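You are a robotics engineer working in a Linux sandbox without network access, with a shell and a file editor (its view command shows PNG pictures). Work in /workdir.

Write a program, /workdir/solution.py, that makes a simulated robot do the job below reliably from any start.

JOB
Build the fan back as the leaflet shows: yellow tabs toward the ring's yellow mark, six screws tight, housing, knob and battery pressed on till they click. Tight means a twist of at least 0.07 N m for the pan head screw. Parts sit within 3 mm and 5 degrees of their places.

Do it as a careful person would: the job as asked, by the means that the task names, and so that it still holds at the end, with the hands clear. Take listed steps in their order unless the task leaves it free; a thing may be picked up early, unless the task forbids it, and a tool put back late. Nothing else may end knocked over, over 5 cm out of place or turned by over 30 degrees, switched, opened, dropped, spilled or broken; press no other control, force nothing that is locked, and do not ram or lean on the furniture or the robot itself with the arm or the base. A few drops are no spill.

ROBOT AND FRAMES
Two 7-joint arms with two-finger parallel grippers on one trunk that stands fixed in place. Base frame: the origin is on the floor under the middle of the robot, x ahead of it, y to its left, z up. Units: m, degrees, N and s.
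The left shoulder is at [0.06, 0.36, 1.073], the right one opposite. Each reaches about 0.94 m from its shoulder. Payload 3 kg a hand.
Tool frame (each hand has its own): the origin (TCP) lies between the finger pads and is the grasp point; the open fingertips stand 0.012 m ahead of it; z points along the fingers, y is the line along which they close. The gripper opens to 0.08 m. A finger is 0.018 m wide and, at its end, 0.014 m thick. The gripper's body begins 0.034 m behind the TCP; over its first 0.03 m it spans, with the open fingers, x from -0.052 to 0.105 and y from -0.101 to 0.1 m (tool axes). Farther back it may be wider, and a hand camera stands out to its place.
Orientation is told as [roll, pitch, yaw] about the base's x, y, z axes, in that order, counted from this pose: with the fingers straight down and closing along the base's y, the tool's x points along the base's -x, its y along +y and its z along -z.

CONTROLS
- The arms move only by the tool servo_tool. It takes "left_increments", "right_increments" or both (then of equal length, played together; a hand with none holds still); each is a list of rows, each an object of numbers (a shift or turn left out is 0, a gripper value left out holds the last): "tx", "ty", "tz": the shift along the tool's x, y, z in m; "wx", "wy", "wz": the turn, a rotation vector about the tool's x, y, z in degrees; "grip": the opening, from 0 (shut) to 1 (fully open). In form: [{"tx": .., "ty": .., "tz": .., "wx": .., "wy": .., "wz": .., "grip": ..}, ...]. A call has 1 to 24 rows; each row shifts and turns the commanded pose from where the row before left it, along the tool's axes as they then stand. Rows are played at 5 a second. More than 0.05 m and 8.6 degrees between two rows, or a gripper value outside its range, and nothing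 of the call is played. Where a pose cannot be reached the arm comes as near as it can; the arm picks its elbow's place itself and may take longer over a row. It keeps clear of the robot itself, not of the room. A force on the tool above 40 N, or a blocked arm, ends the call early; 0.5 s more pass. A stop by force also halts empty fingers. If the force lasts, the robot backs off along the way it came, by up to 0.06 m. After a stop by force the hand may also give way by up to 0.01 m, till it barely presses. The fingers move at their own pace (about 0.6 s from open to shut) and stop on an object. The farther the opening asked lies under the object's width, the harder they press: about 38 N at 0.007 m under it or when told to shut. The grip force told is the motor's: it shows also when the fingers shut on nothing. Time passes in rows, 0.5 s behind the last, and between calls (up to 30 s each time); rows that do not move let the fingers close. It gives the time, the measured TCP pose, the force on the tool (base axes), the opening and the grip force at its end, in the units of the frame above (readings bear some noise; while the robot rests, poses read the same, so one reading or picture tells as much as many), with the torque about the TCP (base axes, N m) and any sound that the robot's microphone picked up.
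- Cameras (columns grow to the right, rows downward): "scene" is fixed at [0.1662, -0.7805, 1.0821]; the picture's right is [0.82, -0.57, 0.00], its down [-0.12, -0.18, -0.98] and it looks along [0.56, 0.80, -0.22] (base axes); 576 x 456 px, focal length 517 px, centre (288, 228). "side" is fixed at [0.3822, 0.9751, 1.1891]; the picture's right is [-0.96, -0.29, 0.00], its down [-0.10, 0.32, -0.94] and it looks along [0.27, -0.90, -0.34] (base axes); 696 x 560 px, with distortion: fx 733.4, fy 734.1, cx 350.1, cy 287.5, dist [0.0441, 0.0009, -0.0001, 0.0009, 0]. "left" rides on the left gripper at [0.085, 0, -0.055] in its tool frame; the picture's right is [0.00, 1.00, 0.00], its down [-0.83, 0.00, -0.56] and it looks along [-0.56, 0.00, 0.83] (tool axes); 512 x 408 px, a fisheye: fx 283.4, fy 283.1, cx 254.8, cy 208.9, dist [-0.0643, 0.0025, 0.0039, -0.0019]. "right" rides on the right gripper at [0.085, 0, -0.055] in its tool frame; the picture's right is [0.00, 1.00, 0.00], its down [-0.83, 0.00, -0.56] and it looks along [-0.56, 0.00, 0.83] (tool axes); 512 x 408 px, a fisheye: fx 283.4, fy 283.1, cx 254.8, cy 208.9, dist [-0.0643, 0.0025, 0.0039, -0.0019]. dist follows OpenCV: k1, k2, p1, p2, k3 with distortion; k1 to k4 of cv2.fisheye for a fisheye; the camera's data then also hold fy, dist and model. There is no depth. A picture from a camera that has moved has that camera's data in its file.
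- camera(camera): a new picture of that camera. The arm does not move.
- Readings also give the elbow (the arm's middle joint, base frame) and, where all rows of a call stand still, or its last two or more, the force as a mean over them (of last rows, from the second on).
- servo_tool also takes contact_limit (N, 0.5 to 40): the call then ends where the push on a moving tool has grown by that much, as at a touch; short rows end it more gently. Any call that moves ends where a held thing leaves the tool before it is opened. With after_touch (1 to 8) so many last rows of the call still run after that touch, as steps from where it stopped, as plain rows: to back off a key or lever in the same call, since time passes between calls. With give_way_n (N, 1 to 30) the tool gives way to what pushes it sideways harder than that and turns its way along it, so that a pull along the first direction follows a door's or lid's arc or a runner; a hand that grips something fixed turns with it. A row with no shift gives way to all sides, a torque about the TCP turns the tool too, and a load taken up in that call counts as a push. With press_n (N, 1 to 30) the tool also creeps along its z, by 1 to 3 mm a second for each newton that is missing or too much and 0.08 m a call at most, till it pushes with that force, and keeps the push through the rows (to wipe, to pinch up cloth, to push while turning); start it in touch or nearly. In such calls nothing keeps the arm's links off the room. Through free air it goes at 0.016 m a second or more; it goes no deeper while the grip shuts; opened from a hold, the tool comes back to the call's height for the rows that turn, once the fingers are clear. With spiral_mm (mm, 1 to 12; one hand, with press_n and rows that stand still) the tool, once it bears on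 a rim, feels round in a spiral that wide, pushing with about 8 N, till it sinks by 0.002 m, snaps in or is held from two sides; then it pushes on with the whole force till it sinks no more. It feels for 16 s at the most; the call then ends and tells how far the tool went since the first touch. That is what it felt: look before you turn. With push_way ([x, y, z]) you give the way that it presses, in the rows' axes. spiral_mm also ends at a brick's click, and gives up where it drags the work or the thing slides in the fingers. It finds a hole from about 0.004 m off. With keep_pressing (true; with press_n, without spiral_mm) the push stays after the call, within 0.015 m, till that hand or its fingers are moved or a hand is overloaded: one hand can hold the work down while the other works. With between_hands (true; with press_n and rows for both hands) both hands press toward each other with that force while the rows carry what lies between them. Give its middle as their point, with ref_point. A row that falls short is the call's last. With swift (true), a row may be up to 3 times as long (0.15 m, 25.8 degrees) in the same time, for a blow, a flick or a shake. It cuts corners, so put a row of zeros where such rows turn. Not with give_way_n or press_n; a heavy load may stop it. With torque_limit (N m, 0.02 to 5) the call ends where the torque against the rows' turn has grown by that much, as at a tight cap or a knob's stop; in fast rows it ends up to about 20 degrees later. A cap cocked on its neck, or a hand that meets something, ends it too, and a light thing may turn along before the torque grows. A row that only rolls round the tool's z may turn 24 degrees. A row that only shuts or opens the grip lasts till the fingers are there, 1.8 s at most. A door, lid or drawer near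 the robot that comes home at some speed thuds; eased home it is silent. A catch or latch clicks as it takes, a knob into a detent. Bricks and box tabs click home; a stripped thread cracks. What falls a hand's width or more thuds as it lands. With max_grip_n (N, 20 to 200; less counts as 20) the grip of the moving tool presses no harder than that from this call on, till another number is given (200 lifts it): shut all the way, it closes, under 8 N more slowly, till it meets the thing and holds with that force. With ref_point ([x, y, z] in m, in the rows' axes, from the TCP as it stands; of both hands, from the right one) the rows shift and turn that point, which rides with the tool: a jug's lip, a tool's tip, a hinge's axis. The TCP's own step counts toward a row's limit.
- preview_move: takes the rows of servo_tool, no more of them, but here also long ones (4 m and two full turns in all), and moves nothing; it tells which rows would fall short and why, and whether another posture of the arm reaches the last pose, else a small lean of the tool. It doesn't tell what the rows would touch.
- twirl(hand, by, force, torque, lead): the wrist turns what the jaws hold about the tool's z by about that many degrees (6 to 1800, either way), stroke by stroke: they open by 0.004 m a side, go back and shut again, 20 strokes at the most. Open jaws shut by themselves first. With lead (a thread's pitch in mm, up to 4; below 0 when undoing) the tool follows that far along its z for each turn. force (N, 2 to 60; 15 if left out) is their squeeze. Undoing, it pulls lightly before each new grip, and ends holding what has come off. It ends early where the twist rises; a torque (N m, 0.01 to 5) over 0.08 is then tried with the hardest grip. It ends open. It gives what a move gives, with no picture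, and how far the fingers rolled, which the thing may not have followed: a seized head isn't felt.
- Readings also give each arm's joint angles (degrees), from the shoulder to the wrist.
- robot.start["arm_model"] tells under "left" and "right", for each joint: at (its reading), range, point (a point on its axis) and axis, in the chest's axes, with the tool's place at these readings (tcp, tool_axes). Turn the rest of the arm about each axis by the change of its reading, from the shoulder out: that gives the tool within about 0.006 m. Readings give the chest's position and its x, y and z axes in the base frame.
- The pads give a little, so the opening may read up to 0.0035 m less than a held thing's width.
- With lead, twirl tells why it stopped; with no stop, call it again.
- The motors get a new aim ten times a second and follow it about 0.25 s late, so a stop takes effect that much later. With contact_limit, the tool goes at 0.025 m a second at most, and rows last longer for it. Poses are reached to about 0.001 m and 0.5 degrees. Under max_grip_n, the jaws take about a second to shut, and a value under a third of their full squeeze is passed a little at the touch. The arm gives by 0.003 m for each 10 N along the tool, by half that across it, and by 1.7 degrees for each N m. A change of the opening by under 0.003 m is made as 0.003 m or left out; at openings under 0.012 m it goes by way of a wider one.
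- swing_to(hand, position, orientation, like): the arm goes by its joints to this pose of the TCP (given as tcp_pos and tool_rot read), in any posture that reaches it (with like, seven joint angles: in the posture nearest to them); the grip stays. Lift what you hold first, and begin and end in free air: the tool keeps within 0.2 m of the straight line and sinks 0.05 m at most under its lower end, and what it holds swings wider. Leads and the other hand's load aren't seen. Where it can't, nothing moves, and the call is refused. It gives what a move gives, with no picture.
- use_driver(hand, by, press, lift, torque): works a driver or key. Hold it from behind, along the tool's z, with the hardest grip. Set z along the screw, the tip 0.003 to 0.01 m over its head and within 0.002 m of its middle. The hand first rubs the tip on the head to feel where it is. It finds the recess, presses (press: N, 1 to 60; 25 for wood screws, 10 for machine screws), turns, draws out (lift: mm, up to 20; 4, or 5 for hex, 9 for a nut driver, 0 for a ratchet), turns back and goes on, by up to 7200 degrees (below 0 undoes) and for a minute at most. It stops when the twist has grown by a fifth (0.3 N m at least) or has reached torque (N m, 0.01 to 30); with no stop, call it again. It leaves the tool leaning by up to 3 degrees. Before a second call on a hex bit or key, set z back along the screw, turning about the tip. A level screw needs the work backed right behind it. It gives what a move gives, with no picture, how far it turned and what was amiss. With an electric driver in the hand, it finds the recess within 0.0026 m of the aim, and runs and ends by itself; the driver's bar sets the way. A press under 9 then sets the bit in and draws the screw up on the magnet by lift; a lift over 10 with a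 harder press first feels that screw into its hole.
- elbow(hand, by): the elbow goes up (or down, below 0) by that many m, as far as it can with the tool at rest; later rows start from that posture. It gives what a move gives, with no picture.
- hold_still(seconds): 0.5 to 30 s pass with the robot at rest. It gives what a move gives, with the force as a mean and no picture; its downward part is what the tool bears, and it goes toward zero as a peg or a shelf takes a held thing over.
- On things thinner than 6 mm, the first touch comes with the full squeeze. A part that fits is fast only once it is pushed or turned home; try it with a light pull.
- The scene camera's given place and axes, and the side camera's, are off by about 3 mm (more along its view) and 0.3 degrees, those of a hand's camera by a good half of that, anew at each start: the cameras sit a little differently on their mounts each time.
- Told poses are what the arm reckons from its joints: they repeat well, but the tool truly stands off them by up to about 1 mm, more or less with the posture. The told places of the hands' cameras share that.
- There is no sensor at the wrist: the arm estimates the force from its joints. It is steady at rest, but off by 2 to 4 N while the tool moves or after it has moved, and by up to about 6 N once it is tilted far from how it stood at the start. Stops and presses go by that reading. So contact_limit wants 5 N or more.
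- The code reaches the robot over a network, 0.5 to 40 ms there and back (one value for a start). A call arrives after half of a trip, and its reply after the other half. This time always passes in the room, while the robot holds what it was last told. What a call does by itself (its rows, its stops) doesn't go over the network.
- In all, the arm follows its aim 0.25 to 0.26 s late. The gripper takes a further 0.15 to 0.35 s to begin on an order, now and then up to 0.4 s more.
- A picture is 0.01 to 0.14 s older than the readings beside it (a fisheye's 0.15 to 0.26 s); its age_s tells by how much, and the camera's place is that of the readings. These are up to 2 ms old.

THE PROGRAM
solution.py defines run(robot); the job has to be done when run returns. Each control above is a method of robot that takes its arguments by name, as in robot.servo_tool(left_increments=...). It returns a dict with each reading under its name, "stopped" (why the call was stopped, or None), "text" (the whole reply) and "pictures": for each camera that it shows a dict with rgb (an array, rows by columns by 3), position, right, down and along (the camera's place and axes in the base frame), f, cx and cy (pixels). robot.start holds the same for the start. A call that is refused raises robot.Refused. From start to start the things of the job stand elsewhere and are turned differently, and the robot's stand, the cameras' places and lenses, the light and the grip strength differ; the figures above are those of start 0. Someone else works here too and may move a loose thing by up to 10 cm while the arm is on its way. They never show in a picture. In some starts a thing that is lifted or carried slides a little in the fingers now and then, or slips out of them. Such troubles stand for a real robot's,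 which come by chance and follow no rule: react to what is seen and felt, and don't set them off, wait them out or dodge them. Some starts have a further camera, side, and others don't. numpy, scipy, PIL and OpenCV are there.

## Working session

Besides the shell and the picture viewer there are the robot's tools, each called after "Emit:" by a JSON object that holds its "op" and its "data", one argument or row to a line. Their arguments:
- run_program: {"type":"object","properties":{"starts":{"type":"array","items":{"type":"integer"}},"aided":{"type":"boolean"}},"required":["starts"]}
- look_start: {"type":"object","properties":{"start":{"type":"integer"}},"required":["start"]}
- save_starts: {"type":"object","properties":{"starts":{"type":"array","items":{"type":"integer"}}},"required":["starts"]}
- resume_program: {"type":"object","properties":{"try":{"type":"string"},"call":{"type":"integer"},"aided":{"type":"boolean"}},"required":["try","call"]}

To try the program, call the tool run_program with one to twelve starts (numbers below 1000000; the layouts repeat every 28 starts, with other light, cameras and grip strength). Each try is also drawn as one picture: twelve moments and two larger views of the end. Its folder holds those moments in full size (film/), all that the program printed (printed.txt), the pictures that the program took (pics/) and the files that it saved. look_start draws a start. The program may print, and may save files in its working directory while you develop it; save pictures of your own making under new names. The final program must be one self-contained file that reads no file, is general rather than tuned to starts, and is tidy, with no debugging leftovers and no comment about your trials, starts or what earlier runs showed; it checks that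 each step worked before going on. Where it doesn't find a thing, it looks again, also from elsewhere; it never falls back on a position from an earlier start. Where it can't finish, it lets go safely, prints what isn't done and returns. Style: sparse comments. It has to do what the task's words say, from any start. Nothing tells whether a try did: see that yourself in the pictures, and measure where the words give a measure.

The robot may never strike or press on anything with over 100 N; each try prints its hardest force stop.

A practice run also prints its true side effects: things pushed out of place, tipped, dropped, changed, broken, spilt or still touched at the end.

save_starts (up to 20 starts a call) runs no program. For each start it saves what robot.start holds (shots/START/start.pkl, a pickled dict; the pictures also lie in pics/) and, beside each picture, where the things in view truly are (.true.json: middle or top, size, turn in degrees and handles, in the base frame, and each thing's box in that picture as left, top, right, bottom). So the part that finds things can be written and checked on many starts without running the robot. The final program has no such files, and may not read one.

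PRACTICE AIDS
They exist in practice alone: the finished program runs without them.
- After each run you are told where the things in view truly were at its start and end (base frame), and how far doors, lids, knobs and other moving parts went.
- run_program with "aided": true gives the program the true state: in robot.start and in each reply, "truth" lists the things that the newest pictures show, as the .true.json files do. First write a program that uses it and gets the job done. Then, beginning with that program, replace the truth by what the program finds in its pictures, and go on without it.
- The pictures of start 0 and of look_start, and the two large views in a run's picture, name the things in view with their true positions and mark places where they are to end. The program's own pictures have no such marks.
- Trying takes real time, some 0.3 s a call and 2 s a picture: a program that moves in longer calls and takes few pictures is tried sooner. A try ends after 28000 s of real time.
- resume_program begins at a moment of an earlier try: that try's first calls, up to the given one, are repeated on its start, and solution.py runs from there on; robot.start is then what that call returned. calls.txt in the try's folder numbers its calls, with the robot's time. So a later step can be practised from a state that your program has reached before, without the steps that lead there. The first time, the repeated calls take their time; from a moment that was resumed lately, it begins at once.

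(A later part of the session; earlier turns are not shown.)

```bash
cd /workdir && cp -r prog keep/prog_056 && ./lgs 056_start388 | head -40; ./lg 056_start388 0 330 | head -90
```

```text
 | route via 1 | swung off [8 0 -8 0 0 0 0] .8 | route via 1 | see ring v7 .78 [-.1 .1 0] -.2 err [1.3 -1.1 0] yaw .1 | see jig v7 .86 [-.4 .5 0] .2 | swung off [-15 0 15 0 -1 0 0] 1.0 | see screw v16 .00 [.64 .69 .31] | see screw v17 .00 | see screw v18 .53 [4.3 -.1 0] -19 err [-101.4 -181.9 .5] tilt 79 [.53 .53 .25] | swung off [-8 0 8 0 1 0 -1] .6 | swung off [-7 0 7 0 1 0 0] .3 | swung off [-8 0 8 0 1 0 -1] .7 | see screw v26 .00 [.51 .45 .33] | see screw v27 .38 [-12.8 28.5 0] 164 err [-71.2 -87.4 -38.5] tilt 79 [.38 .36 .24]
152 stand_screw_ahead () | plan lying screw [522.3 -341 751.8] right .2 direct [0 45 -77] | see screw v28 .95 [.1 -.2 0] 5.2 err [.8 .6 .5] tilt 79 [.95 .82 .69] | gripped w 7.9 z .6 err [.1 -.1 -.1] tilt 79 | see block v29 .79 [-.4 2 0] .5 | brought [.6 .3 6.1] F [1 -2 2] w 7.9 err [-.7 -.5 -1.6] tilt 1 [0 -34 41] | sunk [.6 .1 -.2] F [1 -1 2] w 7.9 err [-.7 -.3 -1.3] tilt 1 | see block v30 .77 [-.3 -.4 0] -.2 | see screw v30 .96 [0 0 0] 139.5 err [.2 .2 0] [.87 .81 .77 .96]
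188 stand_screw_ahead () | plan lying screw [553 -273.1 751.8] right .8 detour [0 -2 -159] | see screw v31 .85 [1.1 -1.4 0] 4.8 err [.1 0 .5] tilt 79 [.85 .78 .76] | gripped w 8.3 z .7 err [-.4 -2.1 -.3] tilt 76 | brought [-.1 .5 7.7] F [1 -1 0] w 8.3 err [1.4 -.7 -.3] tilt 76 [0 -2 -60] | sunk [.1 .2 .9] F [0 0 1] w 8.3 err [1.2 -1.4 -.5] tilt 76 | plan lying screw [540.1 -318.4 751.8] right 0 direct [0 45 120] | see screw v32 .95 [3.5 1.3 0] 14.3 err [-.4 -.2 -.5] tilt 80 [.95 .77 .75] | gripped w 7.9 z .4 err [-.4 -1 .1] tilt 81 | see block v33 .74 [.9 -.1 0] 0 | brought [.9 .4 6.3] F [3 -1 1] w 7.9 err [-.1 -.2 -.8] tilt 2 [0 -34 120] | sunk [.4 .7 4] F [3 0 1] w 7.9 err [.4 -.5 -.5] tilt 2 | sunk [.4 -.1 3.9] F [2 -2 2] w 7.9 err [.4 -.7 -.4] tilt 2 | sunk [-1 0 4] F [2 -2 2] w 7.9 err [.8 -.8 -.5] tilt 2 | sunk [-1 -1.2 4] F [2 -2 3] w 7.9 err [.8 -.6 -.5] tilt 2 | sunk [.8 -1.1 4.1] F [2 -2 2] w 7.9 err [0 -.7 -.6] tilt 2 | sunk [-.7 .9 -.2] F [4 -1 2] w 7.9 err [.5 -.7 -.3] tilt 2 | see block v34 .74 [-.3 0 0] .1 | see screw v34 .91 [0 0 0] 59.4 err [.2 .3 0] [.78 .79 .73 .91
267 stand_screw_ahead () | plan lying screw [635.6 -374.2 751.8] right 2.4 detour [-2 0 37] | see screw v35 .96 [1.6 1.8 0] -2 err [-.5 -1 .5] tilt 79 [.96 .83 .69] | gripped w 7.9 z .9 err [1 -1.6 -2.5] tilt 79 | brought [-.3 .2 7.6] F [1 1 1] w 7.9 err [-.2 -2.2 -1.2] tilt 79 [0 0 -30] | sunk [-.3 .4 1.4] F [1 -1 2] w 7.9 err [-.2 -2.4 -1] tilt 79 | plan lying screw [530.1 -283.4 751.8] right 0 direct [0 45 150] | see screw v36 .95 [-1.3 -2.5 0] -13 err [-.3 -.1 -.5] tilt 80 [.95 .78 .74] | gripped w 7.9 z .5 err [-.5 .1 0] tilt 81 | see block v37 .75 [0 .4 0] .1 | brought [.3 -.5 6] F [2 -3 3] w 7.9 err [-.4 -1 -.5] tilt 2 [0 -34 61] | sunk [.2 -.6 3.8] F [2 -3 3] w 7.9 err [-.3 -.9 -.3]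 tilt 2 | sunk [.5 .8 0] F [2 -3 4] w 7.9 err [-.6 -1.3 -.5] tilt 2 | see block v38 .73 [0 0 0] 0 | see screw v38 .96 [0 0 0] 119.3 err [0 -.5 0] [.85 .8 .76 .96]
333 stand_screw_ahead () | plan lying screw [703.7 -371.2 751.8] right 6.1 detour [-1 -24 10] | see screw v39 .96 [2.4 2.2 0] -3.2 err [-1.4 -1.2 .5] tilt 79 [.96 .68 .66] | gripped w 7.9 z .7 err [-3.6 -4.1 -.6] tilt 77 | brought [-.4 -.2 8.1] F [2 0 0] w 7.9 err [5 .1 -.7] tilt 77 [0 -24 150] | sunk [-.2 -.1 1.1] F [1 -2 1] w 7.9 err [4.8 0 -.7] tilt 77 | plan lying screw [540.1 -318.4 751.8] right .5 direct [0 45 150] | see screw v40 .93 [5.8 3.8 0] 25.1 err [-.1 -.1 -.5] tilt 80 [.93 .81 .69] | plan lying screw [545.9 -314.6 751.8] left 3.4 direct [0 45 175] | swung off [6 0 -7 0 0 -1 0] .3 | route via 1 | see screw v41 .92 [-.5 -.3 0] 3.6 err [.4 .7 -.5] tilt 80 [.92 .79 .75] | gripped w 7.9 z .1 err [.8 .1 .4] tilt 80 | see block v42 .71 [-.2 0 0] .1 | brought [-.4 0 6.2] F [-2 1 0] w 7.9 err [-.1 .4 -.7] tilt 2 [0 -34 1] | sunk [-.3 -.5 4.4] F [-1 1 2] w 7.9 err [-.2 0 -.9] tilt 2 | sunk [.3 .5 4.6] F [-3 0 1] w 7.9 err [.2 0 -1.1] tilt 2 | sunk [-.6 .1 4.5] F [-2 2 1] w 7.9 err [-.9 .3 -1] tilt 2 | sunk [.8 0 4.2] F [-1 1 1] w 7.9 err [-.3 .4 -.7] tilt 1 | sunk [.5 -1 -.7] F 
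417 stand_screw_ahead () | plan lying screw [466 -192.4 751.8] left 4.6 detour [1 8 -86] | see screw v44 .94 [4 -1.1 0] 3.7 err [-.3 -1.1 .5] tilt 79 [.94 .8 .89] | gripped w 7.9 z -.1 err [-.1 .4 0] tilt 79 | brought [-.1 -.4 8] F [0 -1 1] w 7.9 err [-.5 .4 -.5] tilt 79 [0 8 60] | sunk [0 -.2 .6] F [-1 0 2] w 7.9 err [-.6 -.8 -.1] tilt 79 | plan lying screw [520.1 -233.4 751.8] right 1.4 direct [0 45 -120] | route via 1 | swung off [7 0 -7 0 0 0 0] 1.3 | see screw v45 .96 [-1.1 .1 0] -1.1 err [.6 -.1 -.5] tilt 80 [.96 .8 .71] | plan lying screw [519 -233.3 751.8] right 1.9 detour [-1 1 57] | gripped w 7.9 z .5 err [-.4 -1.5 -.4] tilt 81 | brought [.1 .1 7.5] F [2 -1 0] w 7.9 err [-.2 -1.8 -1] tilt 81 [0 2 90] | sunk [.1 .1 .8] F [0 -1 2] w 7.9 err [-.2 -1.8 -.3] tilt 81 | plan lying screw [540.1 -318.4 751.8] right .5 direct [0 45 -90] | see screw v46 .96 [-1 -1.8 0] 2.5 err [.5 0 -.5] tilt 80 [.96 .77 .73] | gripped w 7.9 z .5 err [.2 .2 0] tilt 80 | see block v47 .71 [.3 -.1 0] .5 | brought [.1 .2 6] F [1 0 2] w 7.9 err [-.2 -.7 -1.5] tilt 1 [0 -34 40] | sunk [.1 .2 -.4] F [2 -1 2
511 stand_screw_ahead ()
511 clear_jig ()
511 mount ('guard',) | swung off [8 0 -8 0 0 0 0] 1.3 | route via 1 | see ring v49 .78 [-.1 .1 0] .1 err [1.4 -1.2 0] | plan guard [698.2 238.1 750] left 0 direct [0 0 -5] | see guard v50 .69 [0 -.4 0] .1 err [.8 -.7 0] yaw -.1 | gripped w 36 z .5 err [1.2 .3 -.5] | brought [-.2 .5 12.2] F [0 0 -2] w 35.6 err [-.4 -1.6 -.2] yaw .1 [0 0 -90] | sunk [.3 -.4 .4] F [0 1 -2] w 36 err [.1 -1.7 -.4] | see guard v51 .64 [1.2 -.8 0] .2 err [-.8 -1.4 0] yaw -.2
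545 present ([(0.0919 .0919 .0065) (0.0919 -.0919 .0065) (-.0919 .0919 .0065) (-.0919 -.0919 .0065)],) | reach -89.8 [2 1.6 4.1 2.3] [.6 .6 .6 .6]
545 seat_screw ((0.0919 .0919 .0065) None) | plan standing screw [610 -315.1 762] right 2 direct [0 -15 0] | route via 1 | swung off [7 0 -7 0 0 0 0] .6 | see block v52 .65 [.3 .5 0] -.1 | see screw v52 .94 [0 0 0] -.1 err [-.2 -.4 0] [.85 .76 .74 .94] | gripped w 7.9 z -.5 err [-.6 -.1 .5] tilt 3 | see guard v53 .70 [-1.6 -1.1 0] -.2 err [.8 -.3 0] | see guard v53 .85 [-.2 .2 0] 0 err [.9 -.4 0] | disc [0 .2] | brought [-.2 -.5 9.3] F [1 0 0] w 7.9 err [-.7 -.1 .2] tilt 2 [0 -15 135] | sunk [.6 -.3 5.3] F [2 1 1] w 7.9 err [-.5 -.3 .2] tilt 3 | felt [1.2 .1 -1.6] F [2 -2 2] w 7.9 err [-.1 .3 .1] | sunk [1.2 .1 -1.6] F [2 -2 1] w 7.9 err [-.1 .3 .1]
579 seat_screw ((0.0919 -.0919 .0065) None) | plan standing screw [609.6 -254.6 762] right 1.1 direct [0 0 45] | see block v54 .73 [.4 -.4 0] -.2 | see screw v54 .97 [0 0 0] .2 err [-.1 -.1 0] [.84 .8 .8 .97] | gripped w 8.3 z .1 err [.5 0 -.1] | see guard v55 .60 [1.4 -.3 0] -.5 err [-.5 -.1 0] yaw .5 | see guard v55 .84 [.1 .2 0] 0 err [-.6 -.3 0] yaw .5 | disc [.2 0 ] | brought [-.3 -.3 9.5] F [2 0 1] w 8.3 err [.4 .1 0] [0 0 44] | sunk [.7 -.3 -1] F [0 0 -1] w 8.3 err [.4 .1 -.5]
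604 seat_screw ((-.0919 .0919 .0065) None) | plan standing screw [640.1 -254.7 762] left 3.3 direct [0 15 120] | route via 1 | see block v56 .69 [-.5 -1.1 0] -.5 | see screw v56 1.01 [0 0 0] .2 err [.2 1 0] [.8 .75 .88 1.01] | gripped w 7.9 z .8 err [.1 1.2 -.8] tilt 2 | see guard v57 .63 [1.4 -.8 0] 1.4 err [-.9 .5 0] yaw -.9 | see guard v57 .65 [-.5 -.8 0] 0 err [-.4 1.3 0] yaw -.9 | disc [0 0] | brought [.5 -.3 9.3] F [-1 0 1] w 7.9 err [.5 .3 -.8] tilt 1 [0 15 46] | sunk [.2 0 -.8] F [1 -2 1] w 7.9 err [.9 1 -.7]
643 seat_screw ((-.0919 -.0919 .0065) None) | plan standing screw [639.8 -286 762] right 2.3 direct [0 15 89] | route via 1 | see block v58 .74 [.4 1.3 0] .4 | see screw v58 1.02 [0 0 0] .3 err [-.2 -.5 0] [.8 .79 .88 1.02] | gripped w 7.9 z -.4 err [-.1 -.4 .4] tilt 1 | see guard v59 .64 [.4 3.6 0] -.1 err [-.8 -2.3 0] yaw -.8 | see guard v59 .70 [-.2 -.1 0] 0 err [-.6 -2.2 0] yaw -.8 | disc [0 .2] | brought [-.3 .3 9.5] F [0 0 0] w 7.9 err [-.2 -.1 0] tilt 1 [0 15 136] | sunk [-.2 .3 -1.5] F [0 -1 4] w 7.9 err [-.2 -.2 0] tilt 1
673 tighten ((0.0919 .0919 .0065),) | plan driver [779.4 -382.8 756] right 0 direct [0 -30 1] | see stand v60 .71 [.8 .6 0] -.1 | gripped w 41.9 z .2 [.7 -.7 -.2] ax [-.01 0 0] | brought [-.3 -.3 15.6] F [0 -1 -2] w 41.9 [1.5 -.2 -.1] ax [-.01 0 0] [0 -30 0] | held driver v61 .85 moved 0 [1.3 .4 0] .4 [.3 -.7 -.3] ax [-.01 0 0] | see guard v61 .56 [-2.2 -2.7 0] .2 err [1.5 .6 0] yaw -1 | see guard v61 .59 [-.1 -.2 0] 0 err [1.6 .7 0] yaw -1 | dab [.5 2.3 4.4] True | dab [-1.1 .2 2.4] True | ! heard: click | driven [.1 .6 -2.6] F [-1 0 11] [.06 .13 .84] w 41.9 [.1 -.6 .1] ax [-.01 0 -2503.8] | likeness .26 .83
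711 tighten ((0.0919 -.0919 .0065),) | brought [.1 .2 15.5] F [0 -2 0] w 41.9 [-.2 0 0] ax [0 0 -2503.8] [0 -30 15] | held driver v64 .79 moved 0 [-2.3 0 0] .9 [1.7 .2 0] ax [0 0 -2503.8] | see guard v64 .69 [-.9 3.1 0] -1.7 err [2.6 -2.4 0] yaw .7 | see guard v64 .70 [3.2 -2.6 0] 0 err [-.6 .2 0] yaw .7 | dab [-1.3 3.8 4.1] True | dab [.2 .3 2.3] True | ! heard: click | driven [1.5 .9 -3] F [0 -2 12] [.44 0 .85] w 41.9 [-1.1 -.9 .5] ax [-.01 0 -5073] | likeness .06 .8
736 tighten ((-.0919 .0919 .0065),) | brought [-.6 -.2 16.2] F [1 -2 -2] w 41.9 [-1.1 -1.3 .3] ax [0 0 -5073] [0 -30 30] | held driver v67 .86 moved 0 [-.9 -.3 0] .4 [-.2 -1 .1] ax [0 0 -5073] | see guard v67 .67 [1.4 -1.3 0] 1.9 err [-2 1.6 0] yaw -1.2 | see guard v67 .53 [-.1 0 0] 0 err [-2 1.5 0] yaw -1.2 | dab [-1.3 2.8 4.6] True | dab [.2 1 2.3] True | ! heard: click | driven [1.3 1.9 -2.6] F [2 -1 10] [.25 .1 .74] w 41.9 [-2.4 -1.1 .1] ax [0 0 -7608.9] | likeness -.17 .51
762 tighten ((-.0919 -.0919 .0065),) | brought [-.3 0 15.8] F [1 -1 -1] w 41.9 [-1 -1.4 -.3] ax [.01 0 -7608.9] [0 -30 45] | held driver v70 .83 moved 0 [.1 -1.8 0] .6 [-1.1 .3 .4] ax [.01 0 -7608.9] | see guard v70 .70 [-2.6 2.8 0] -1.4 err [-.4 -1.3 0] yaw .2 | see guard v70 .69 [-.1 -.1 0] 0 err [-.3 -1.1 0] yaw .2 | dab [-1.8 2.3 4.7] True | dab [.7 1.3 2.4] True | ! heard: click | driven [1.2 1.4 -2.7] F [1 -2 11] [.35 .01 .72] w 41.9 [-2 -1.8 .2] ax [-.01 0 -10171.4] | likeness .57 .85
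790 return_driver () | brought [-.2 -.4 68.1] F [0 0 -3] w 41.9 [-2.2 -.4 -.1] ax [0 0 -10171.4] [0 -30 1] | sunk [.7 .1 -.1] F [1 -1 6] w 41.9 [-2.1 -.9 .1] ax [0 0 -10181.6]
804 present ([(-.07 -.046 .0723) (-.07 .046 .0723)],) | reach -90.2 [0 0] [0 0]
804 mount ('handle',) | plan handle [808.1 -281.5 750] right 1.6 direct [0 12 142] | see handle v73 .70 [-1.1 1.1 0] -.1 err [-1 .4 0] yaw .3 | gripped w 11.9 z .4 err [-.9 .2 -.4] yaw -.3 | held handle v74 .69 moved 0 [.8 .7 1.5] .3 err [-1.8 -.2 -1.8] yaw -.3 | see guard v75 .60 [-.5 -.7 0] .7 err [.2 -.5 0] yaw -.5 | brought [.4 .4 12.1] F [2 0 0] w 11.9 err [1.5 .2 -.1] yaw .3 [0 12 1] | sunk [1.1 0 1.6] F [1 -3 1] w 11.9 err [.9 -.5 .4] yaw .4 | see handle v76 .74 [.4 -.4 0] -.2 err [.5 -.1 0] yaw -.3 | handle off [.0008 -.0001] .0
844 present ([(-.07 -.046 .0723) (-.07 .046 .0723)],) | reach -89.5 [.6 .6] [0 0]
844 seat_screw ((-.07 -.046 .0723) None) | plan standing screw [640.4 -314.5 762] right .6 direct [0 -9 0] | see block v77 .76 [-.5 -.1 0] .1 | see screw v77 .94 [0 0 0] .2 err [0 -.4 0] [.81 .84 .79 .94] | gripped w 7.9 z 0 err [0 -.6 0] tilt 1 | see guard v78 .61 [.2 -.8 0] -.5 err [0 .4 0] | see guard v78 .76 [-.4 1 0] 0 err [.3 -.6 0] | disc [.2 .2] | brought [.6 .2 9.6] F [2 1 2] w 7.9 err [-.2 .2 .1] tilt 1 [0 -9 90] | sunk [.3 -.1 -1.7] F [2 -1 0] w 7.9 err [.1 -.5 -.6]
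870 seat_screw ((-.07 .046 .0723) None) | PRINT seat_screw: a screw is not to be seen | see screw v87 .00 [.61 .5 .29] | see screw v88 .00 | see screw v89 .00 | see screw v90 .47 [-22.7 -9.6 0] 79.7 err [5.1 58.2 10.3] [.47 .46 .23] | swung off [9 0 -9 0 0 0 0] .7 | see screw v91 .00 | swung off [9 0 -9 0 -1 0 0] .3 | see screw v92 .00 | see screw v93 .50 [25.7 8.6 0] 162.3 err [-38.3 32.7 10.3] [.5 .39 .3] | swung off [-6 0 6 0 1 -1 -1] .5 | swung off [-6 0 6 0 1 0 0] .1 | swung off [-7 0 7 0 1 0 -1] .2 | see screw v101 .00 [.72 .71 .64]
1013 seat_screw ((-.07 .046 .0723) None) | PRINT seat_screw: a screw is not to be seen | swung off [-12 0 12 0 0 0 0] .6 | swung off [7 0 -7 0 0 0 0] .5 | see screw v110 .52 [-9.2 -12.2 0] -65.6 err [-28.9 12.3 10.3] [.52 .5 .22] | see screw v111 .59 [-6.2 -.8 -16.2] -8.8 err [9.4 57.6 10.3] [.5 .59 .24] | see screw v112 .00 | see screw v113 .00 | swung off [9 0 -9 0 0 0 0] 1.1 | see screw v114 .59 [11.1 .2 0] -21.5 err [-47.7 32 10.3] [.59 .51 .4] | swung off [-10 0 10 0 0 0 1] .8 | swung off [-6 0 6 0 1 0 -1] .6 | see screw v122 .00 [.73 .74 .35]
1144 seat_screw ((-.07 .046 .0723) None) | PRINT seat_screw: a screw is not to be seen | END cpu 91

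25 route via 1
27 swung off [8 0 -8 0 0 0 0] .8
29 route via 1
35 see ring v7 .78 [-.1 .1 0] -.2 err [1.3 -1.1 0] yaw .1 
35 see jig v7 .86 [-.4 .5 0] .2 
51 swung off [-15 0 15 0 -1 0 0] 1.0
80 see screw v16 .00 [.64 .69 .31]
89 see screw v17 .00 
97 see screw v18 .53 [4.3 -.1 0] -19 err [-101.4 -181.9 .5] tilt 79 [.53 .53 .25]
107 swung off [-8 0 8 0 1 0 -1] .6
110 swung off [-7 0 7 0 1 0 0] .3
112 swung off [-8 0 8 0 1 0 -1] .7
147 see screw v26 .00 [.51 .45 .33]
152 see screw v27 .38 [-12.8 28.5 0] 164 err [-71.2 -87.4 -38.5] tilt 79 [.38 .36 .24]
152 STEP stand_screw_ahead ()
152 plan lying screw [522.3 -341 751.8] right .2 direct [0 45 -77]
157 see screw v28 .95 [.1 -.2 0] 5.2 err [.8 .6 .5] tilt 79 [.95 .82 .69]
165 gripped w 7.9 z .6 err [.1 -.1 -.1] tilt 79
173 see block v29 .79 [-.4 2 0] .5 
180 brought [.6 .3 6.1] F [1 -2 2] w 7.9 err [-.7 -.5 -1.6] tilt 1 [0 -34 41]
181 sunk [.6 .1 -.2] F [1 -1 2] w 7.9 err [-.7 -.3 -1.3] tilt 1 
188 see block v30 .77 [-.3 -.4 0] -.2 
188 see screw v30 .96 [0 0 0] 139.5 err [.2 .2 0] [.87 .81 .77 .96]
188 STEP stand_screw_ahead ()
188 plan lying screw [553 -273.1 751.8] right .8 detour [0 -2 -159]
193 see screw v31 .85 [1.1 -1.4 0] 4.8 err [.1 0 .5] tilt 79 [.85 .78 .76]
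200 gripped w 8.3 z .7 err [-.4 -2.1 -.3] tilt 76
215 brought [-.1 .5 7.7] F [1 -1 0] w 8.3 err [1.4 -.7 -.3] tilt 76 [0 -2 -60]
216 sunk [.1 .2 .9] F [0 0 1] w 8.3 err [1.2 -1.4 -.5] tilt 76 
218 plan lying screw [540.1 -318.4 751.8] right 0 direct [0 45 120]
227 see screw v32 .95 [3.5 1.3 0] 14.3 err [-.4 -.2 -.5] tilt 80 [.95 .77 .75]
234 gripped w 7.9 z .4 err [-.4 -1 .1] tilt 81
242 see block v33 .74 [.9 -.1 0] 0 
249 brought [.9 .4 6.3] F [3 -1 1] w 7.9 err [-.1 -.2 -.8] tilt 2 [0 -34 120]
250 sunk [.4 .7 4] F [3 0 1] w 7.9 err [.4 -.5 -.5] tilt 2 
252 sunk [.4 -.1 3.9] F [2 -2 2] w 7.9 err [.4 -.7 -.4] tilt 2 
254 sunk [-1 0 4] F [2 -2 2] w 7.9 err [.8 -.8 -.5] tilt 2 
256 sunk [-1 -1.2 4] F [2 -2 3] w 7.9 err [.8 -.6 -.5] tilt 2 
258 sunk [.8 -1.1 4.1] F [2 -2 2] w 7.9 err [0 -.7 -.6] tilt 2 
260 sunk [-.7 .9 -.2] F [4 -1 2] w 7.9 err [.5 -.7 -.3] tilt 2 
267 see block v34 .74 [-.3 0 0] .1 
267 see screw v34 .91 [0 0 0] 59.4 err [.2 .3 0] [.78 .79 .73 .91]
267 STEP stand_screw_ahead ()
267 plan lying screw [635.6 -374.2 751.8] right 2.4 detour [-2 0 37]
273 see screw v35 .96 [1.6 1.8 0] -2 err [-.5 -1 .5] tilt 79 [.96 .83 .69]
280 gripped w 7.9 z .9 err [1 -1.6 -2.5] tilt 79
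288 brought [-.3 .2 7.6] F [1 1 1] w 7.9 err [-.2 -2.2 -1.2] tilt 79 [0 0 -30]
289 sunk [-.3 .4 1.4] F [1 -1 2] w 7.9 err [-.2 -2.4 -1] tilt 79 
291 plan lying screw [530.1 -283.4 751.8] right 0 direct [0 45 150]
300 see screw v36 .95 [-1.3 -2.5 0] -13 err [-.3 -.1 -.5] tilt 80 [.95 .78 .74]
308 gripped w 7.9 z .5 err [-.5 .1 0] tilt 81
318 see block v37 .75 [0 .4 0] .1 
323 brought [.3 -.5 6] F [2 -3 3] w 7.9 err [-.4 -1 -.5] tilt 2 [0 -34 61]
324 sunk [.2 -.6 3.8] F [2 -3 3] w 7.9 err [-.3 -.9 -.3] tilt 2 
326 sunk [.5 .8 0] F [2 -3 4] w 7.9 err [-.6 -1.3 -.5] tilt 2 
```

```bash
cd /workdir && ./lg 056_start373 | grep -n -i "handle\|PRINT" | head -40
```

```text
54:270 PRINT stand_screw_ahead: stopped in row 2 (right hand): the held thing left the tool
84:425 PRINT stand_screw_ahead: stopped (right hand): the held thing left the tool
88:522 examined supine handle v58 [962.5 -296.5 768.2] tilt 91 err [-1.2 3.1 .2] yaw -.3 tilt 91 [(0.98 'sup' .65) (0.24 'pro' .49)]
114:642 PRINT stand_screw_ahead: stopped in row 5 (left hand): the held thing left the tool
117:734 examined supine handle v82 [963.3 -296.1 768.2] tilt 91 err [-2 2.7 .2] yaw -.4 tilt 91 [(1.04 'sup' .66) (0.23 'pro' .49) (0.2 'pro' .52)]
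132:784 PRINT stand_screw_ahead: stopped in row 4 (right hand): the held thing left the tool
136:883 examined supine handle v104 [964.3 -295.9 768.2] tilt 91 err [-3 2.5 .2] yaw -.3 tilt 91 [(1.03 'sup' .65) (0.26 'pro' .49)]
305:1326 STEP mount ('handle',)
306:1326 PRINT mount: no grasp suits the handle
312:1419 examined supine handle v154 [964.4 -295.5 768.2] tilt 91 err [-3.1 2.2 .2] yaw -.3 tilt 91 [(1.06 'sup' .66)]
313:1419 STEP mount ('handle',)
314:1419 PRINT mount: no grasp suits the handle
318:1512 examined prone handle v172 [952.8 -298.2 773.6] tilt 122 err [7.7 8.2 6.6] yaw 179.8 tilt 91 [(0.35 'pro' .51)]
319:1512 STEP mount ('handle',)
320:1512 PRINT mount: no grasp suits the handle
```

```bash
cd /workdir && ./lg 056_start373 200 530 | head -70
```

```text
205 gripped w 8 z 0 err [.5 0 -.5] tilt 80
213 see block v25 .78 [.3 -.2 0] -.3 
217 brought [-.1 -.3 5.7] F [-2 2 2] w 8 err [-.3 0 -.2] tilt 2 [0 -34 40]
218 sunk [.4 .2 -.9] F [-1 2 1] w 8 err [-.8 -.5 -.6] tilt 2 
225 see block v26 .76 [.2 0 0] 0 
225 see screw v26 .96 [0 0 0] 139.9 err [-.6 -.3 0] [.86 .81 .77 .96]
225 STEP stand_screw_ahead ()
225 plan lying screw [803.4 -221.5 751.8] right 3.7 detour [1 13 74]
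231 see screw v27 .95 [.1 .2 0] 1.5 err [-.5 -.9 .5] tilt 79 [.95 .82 .72]
241 gripped w 8 z -.2 err [1.4 3.2 1.2] tilt 87
249 brought [.1 -.5 8] F [0 1 0] w 8 err [3.1 -1.8 1.5] tilt 87 [0 13 -30]
250 sunk [.8 -.1 .8] F [-1 3 0] w 8 err [3.4 -2.2 .7] tilt 87 
252 plan lying screw [615.5 -255.1 751.8] right .1 direct [0 45 150]
261 see screw v28 .96 [4.2 -1.7 0] 4.1 err [.3 -1.1 -.5] tilt 80 [.96 .79 .75]
268 gripped w 8 z -.2 err [.1 -.6 .7] tilt 81
270 ! stopped in row 2 (right hand): the held thing left the tool
270 PRINT stand_screw_ahead: stopped in row 2 (right hand): the held thing left the tool
273 swung off [9 0 -8 0 0 1 0] 1.1
290 swung off [-10 0 10 0 -1 0 0] .7
313 STEP stand_screw_ahead ()
313 plan lying screw [647.9 -286.9 751.8] right 4.1 detour [0 2 -6]
322 see screw v37 .86 [.5 -.8 0] -2.3 err [-.2 -.6 -.5] tilt 80 [.86 .86 .52]
322 plan lying screw [648.4 -287.7 751.8] right 4.8 detour [0 -1 -5]
335 gripped w 8 z -.2 err [5.9 -4.5 .6] tilt 79
340 brought [.1 .5 8.4] F [-1 1 0] w 8 err [3.1 -6.9 .1] tilt 79 [0 -1 -30]
341 sunk [.7 .5 1.5] F [-1 1 0] w 8 err [3.5 -6.9 0] tilt 79 
343 plan lying screw [615.5 -260.1 751.8] right .1 direct [0 45 150]
351 see screw v38 .93 [.2 -8.7 0] -30.5 err [-.4 -.9 -.5] tilt 80 [.93 .82 .72]
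351 plan lying screw [615.7 -268.8 751.8] right .3 direct [0 45 120]
361 gripped w 8 z -.1 err [-.2 -.7 .6] tilt 81
369 see block v39 .76 [-.1 .2 0] 0 
374 brought [-.2 .1 5.8] F [0 1 1] w 8 err [-.3 .3 -.3] tilt 2 [0 -34 60]
375 sunk [-.3 -.3 -1] F [-1 1 2] w 8 err [-.2 -.3 -.5] tilt 2 
382 see block v40 .74 [0 0 0] 0 
382 see screw v40 .94 [0 0 0] 119.9 err [-.5 -.6 0] [.84 .78 .74 .94]
382 STEP stand_screw_ahead ()
382 plan lying screw [799.8 -197.5 751.8] right 4.2 detour [-2 -6 62]
388 see screw v41 .94 [.3 -.4 0] .1 err [-1.2 -1.4 .5] tilt 79 [.94 .72 .63]
395 gripped w 8 z -.4 err [.7 2 0] tilt 80
402 brought [0 -.3 8] F [0 -1 0] w 8 err [-1.9 0 -.5] tilt 80 [0 -6 150]
403 sunk [.2 0 1] F [-1 0 0] w 8 err [-2.1 .7 -.6] tilt 80 
405 plan lying screw [615.5 -255.1 751.8] right .5 direct [0 45 150]
414 see screw v42 .94 [-1.9 1.1 0] -5 err [-.3 -1.1 -.5] tilt 80 [.94 .82 .7]
421 gripped w 8 z -.2 err [-.4 -.9 .7] tilt 81
425 ! stopped (right hand): the held thing left the tool
425 swung off [1 0 -1 1 -7 1 1] 9.7
425 PRINT stand_screw_ahead: stopped (right hand): the held thing left the tool
444 swung off [-9 0 9 0 -1 0 0] .7
478 swung off [-7 0 7 0 -1 0 1] .4
488 route via 1
522 examined supine handle v58 [962.5 -296.5 768.2] tilt 91 err [-1.2 3.1 .2] yaw -.3 tilt 91 [(0.98 'sup' .65) (0.24 'pro' .49)]
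522 STEP stand_screw_ahead ()
522 plan lying screw [619.8 -207.9 751.8] right 4.4 detour [-1 5 166]
```

```bash
cd /workdir && grep -n "spots\|  screws " runs/056_start388/log.txt | cut -c1-420 | head -30; cat at.py; cat lib.py
```

```text
15:69 84   spots [56, 68, 78, 63, 70, 64, 15]
16:69 84   spots []
17:69 84   spots []
18:69 84   spots [32, 40]
19:69 84   spots []
20:69 84   screws [(0.94, 'l', 465, -184), (0.93, 'l', 712, -368), (0.93, 'l', 524, -350), (0.93, 'l', 627, -376), (0.92, 'l', 560, -268), (0.74, 'l', 597, -505), (0.69, 'l', 582, 58), (0.66, 'l', 813, -187), (0.0,)]
27:137 186   spots [20]
28:137 186   spots []
29:137 186   spots []
30:137 186   spots [30]
31:137 186   spots []
32:137 186   screws [(0.74, 'l', 597, -505), (0.6, 'l', 547, -110)]
258:911 1220   spots [12, 29, 59, 12]
259:911 1220   spots []
260:911 1220   spots []
261:911 1220   spots [25, 12, 35]
262:911 1220   spots []
263:911 1220   spots []
264:911 1220   screws [(0.76, 'l', 597, -505), (0.75, 'l', 822, -496), (0.71, 'l', 822, -473), (0.7, 'l', 616, -36), (0.67, 'l', 587, 28), (0.66, 'l', 821, -519), (0.61, 'l', 638, -21)]
277:1003 1343   spots [31]
278:1003 1343   spots []
279:1003 1343   spots []
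280:1003 1343   spots []
281:1003 1343   spots []
282:1003 1343   spots []
283:1003 1343   screws [(0.75, 'l', 597, -505)]
291:1056 1413   spots [23]
292:1056 1413   spots []
293:1056 1413   spots [17]
294:1056 1413   spots [20, 16, 16, 36, 22, 16]
# at.py RUN:x,y,z[:pad] ...: nearest views of a true position
from lib import *
ims=[]
for a in sys.argv[1:]:
    d,p,*pad=a.split(':'); p=np.array(eval(p)); V=load_views(d); out=[]
    for i,o in enumerate(V):
        T=[t for t in o['truth'] if t['name'] in NAMES and length(np.array(t['centre'])-p)<.004]
        if T:
            v=view_of(o); px=v.pixel(p)
            if v.frames(px,20): out.append((length(v.eye-p),i,v,T[0]))
    out.sort(key=lambda x:x[0]); seen=[]
    print(d,out[0][3])
    for dist,i,v,t in out:
        if all(length(v.eye-e)>.03 for e in seen) and len(seen)<4:
            seen.append(v.eye); ims.append(overlay(v,v.pixel(p[None]+[[0,0,.02]]),300,'v%d %.2f'%(i,dist),int(pad[0]) if pad else 55))
    while len(ims)%4: ims.append(ims[0]*0)
tile(ims,4)
import glob, pickle, time, sys
_src = ''.join(open(f).read() for f in sorted(glob.glob('/workdir/prog/[a-y]_*.py')))
open('/workdir/v/whole.py', 'w').write(_src)
exec(compile(_src, '/workdir/v/whole.py', 'exec'))
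def view_of(o, side=None, shift=np.zeros(3)):
    side = side or [k for k in o['pictures']][0]
    v = View(o['pictures'][side], o.get('opening', .08), o.get('shift', shift[side] if isinstance(shift, dict) else shift)); v.side = side
    return v
NAMES = {'control housing': 'housing', 'domed wire guard': 'guard', 'electric cross screwdriver': 'driver', 'pan head screw': 'screw', 'ribbed speed knob': 'knob', 'short carry handle': 'handle', 'small battery': 'battery', 'rim ring': 'ring'}
def truths(P):
    d = {}
    for o in P:
        for t in o['truth']:
            if t['name'] in NAMES: d[(t['name'], tuple(t['centre']))] = t
    out = {}
    for t in d.values(): out.setdefault(NAMES[t['name']], []).append(t)
    return out
SURVEYS = sorted(glob.glob('/workdir/runs/0[12][09]_*/survey.pkl'))
def tile(ims, cols, out='/workdir/v/a.png'):
    h = max(i.shape[0] for i in ims); w = max(i.shape[1] for i in ims)
    ims = [cv2.copyMakeBorder(i, 0, h - i.shape[0], 0, w - i.shape[1], 0) for i in ims]
    while len(ims) % cols: ims.append(ims[0] * 0)
    cv2.imwrite(out, np.vstack([np.hstack(ims[i:i + cols]) for i in range(0, len(ims), cols)]))
def overlay(v, px, size=380, label='', pad=12):
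    lo, hi = px.min(0) - pad, px.max(0) + pad; c = (lo + hi) / 2; s = size / (hi - lo).max()
    M = np.array([[s, 0, size / 2 - s * c[0]], [0, s, size / 2 - s * c[1]]])
    im = cv2.warpAffine((255 * (v.rgb[:, :, ::-1] / 255) ** .75).astype(np.uint8), M, (size, size), flags=cv2.INTER_CUBIC)
    for p in (px - c) * s + size / 2: cv2.circle(im, (int(p[0] * 16), int(p[1] * 16)), 10, (0, 0, 255), -1, cv2.LINE_AA, 4)
    cv2.putText(im, label, (3, 14), 0, .45, (255, 0, 255), 1)
    return im
NOTES = []
def note(*a): NOTES.append(a)

exec(''.join(open('/workdir/prog/z_dev.py').read().split('def restore')[1].split('def note')[0].join(['def restore',''])))
def load_views(d):
    V=pickle.load(open(glob.glob(f'/workdir/runs/{d}/views.pkl')[-1],'rb'))
    for v in V:
        for p in v['pictures'].values(): p['rgb']=cv2.imdecode(p['rgb'],1)
    sh=shifts(d.split('start')[1])
    for v in V: v['shift']=sh[list(v['pictures'])[0]]
    return V
@lru_cache
def shifts(n):
    for f in sorted(glob.glob(f'/workdir/runs/*_start{n}/log.txt')):
        if open(f).read(4000).count('find ring'):
            V=pickle.load(open(f.replace('log.txt','views.pkl'),'rb'))[:4]
            for v in V:
                for p in v['pictures'].values(): p['rgb']=cv2.imdecode(p['rgb'],1)
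            return {list(v['pictures'])[0]:lens_shift(view_of({**v,'shift':np.zeros(3)})) for v in V}
def load_states(d): return pickle.load(open(sorted(glob.glob(f'/workdir/runs/{d}/states.pkl'))[-1],'rb'))
def job_of(s):
    import types
    J=Job(types.SimpleNamespace(start=s['start'])); restore(J,s); return J
def dec(v):
    v=dict(v); v['pictures']={k:{**p,'rgb':cv2.imdecode(p['rgb'],1)} for k,p in v['pictures'].items()}; return view_of(v)
```

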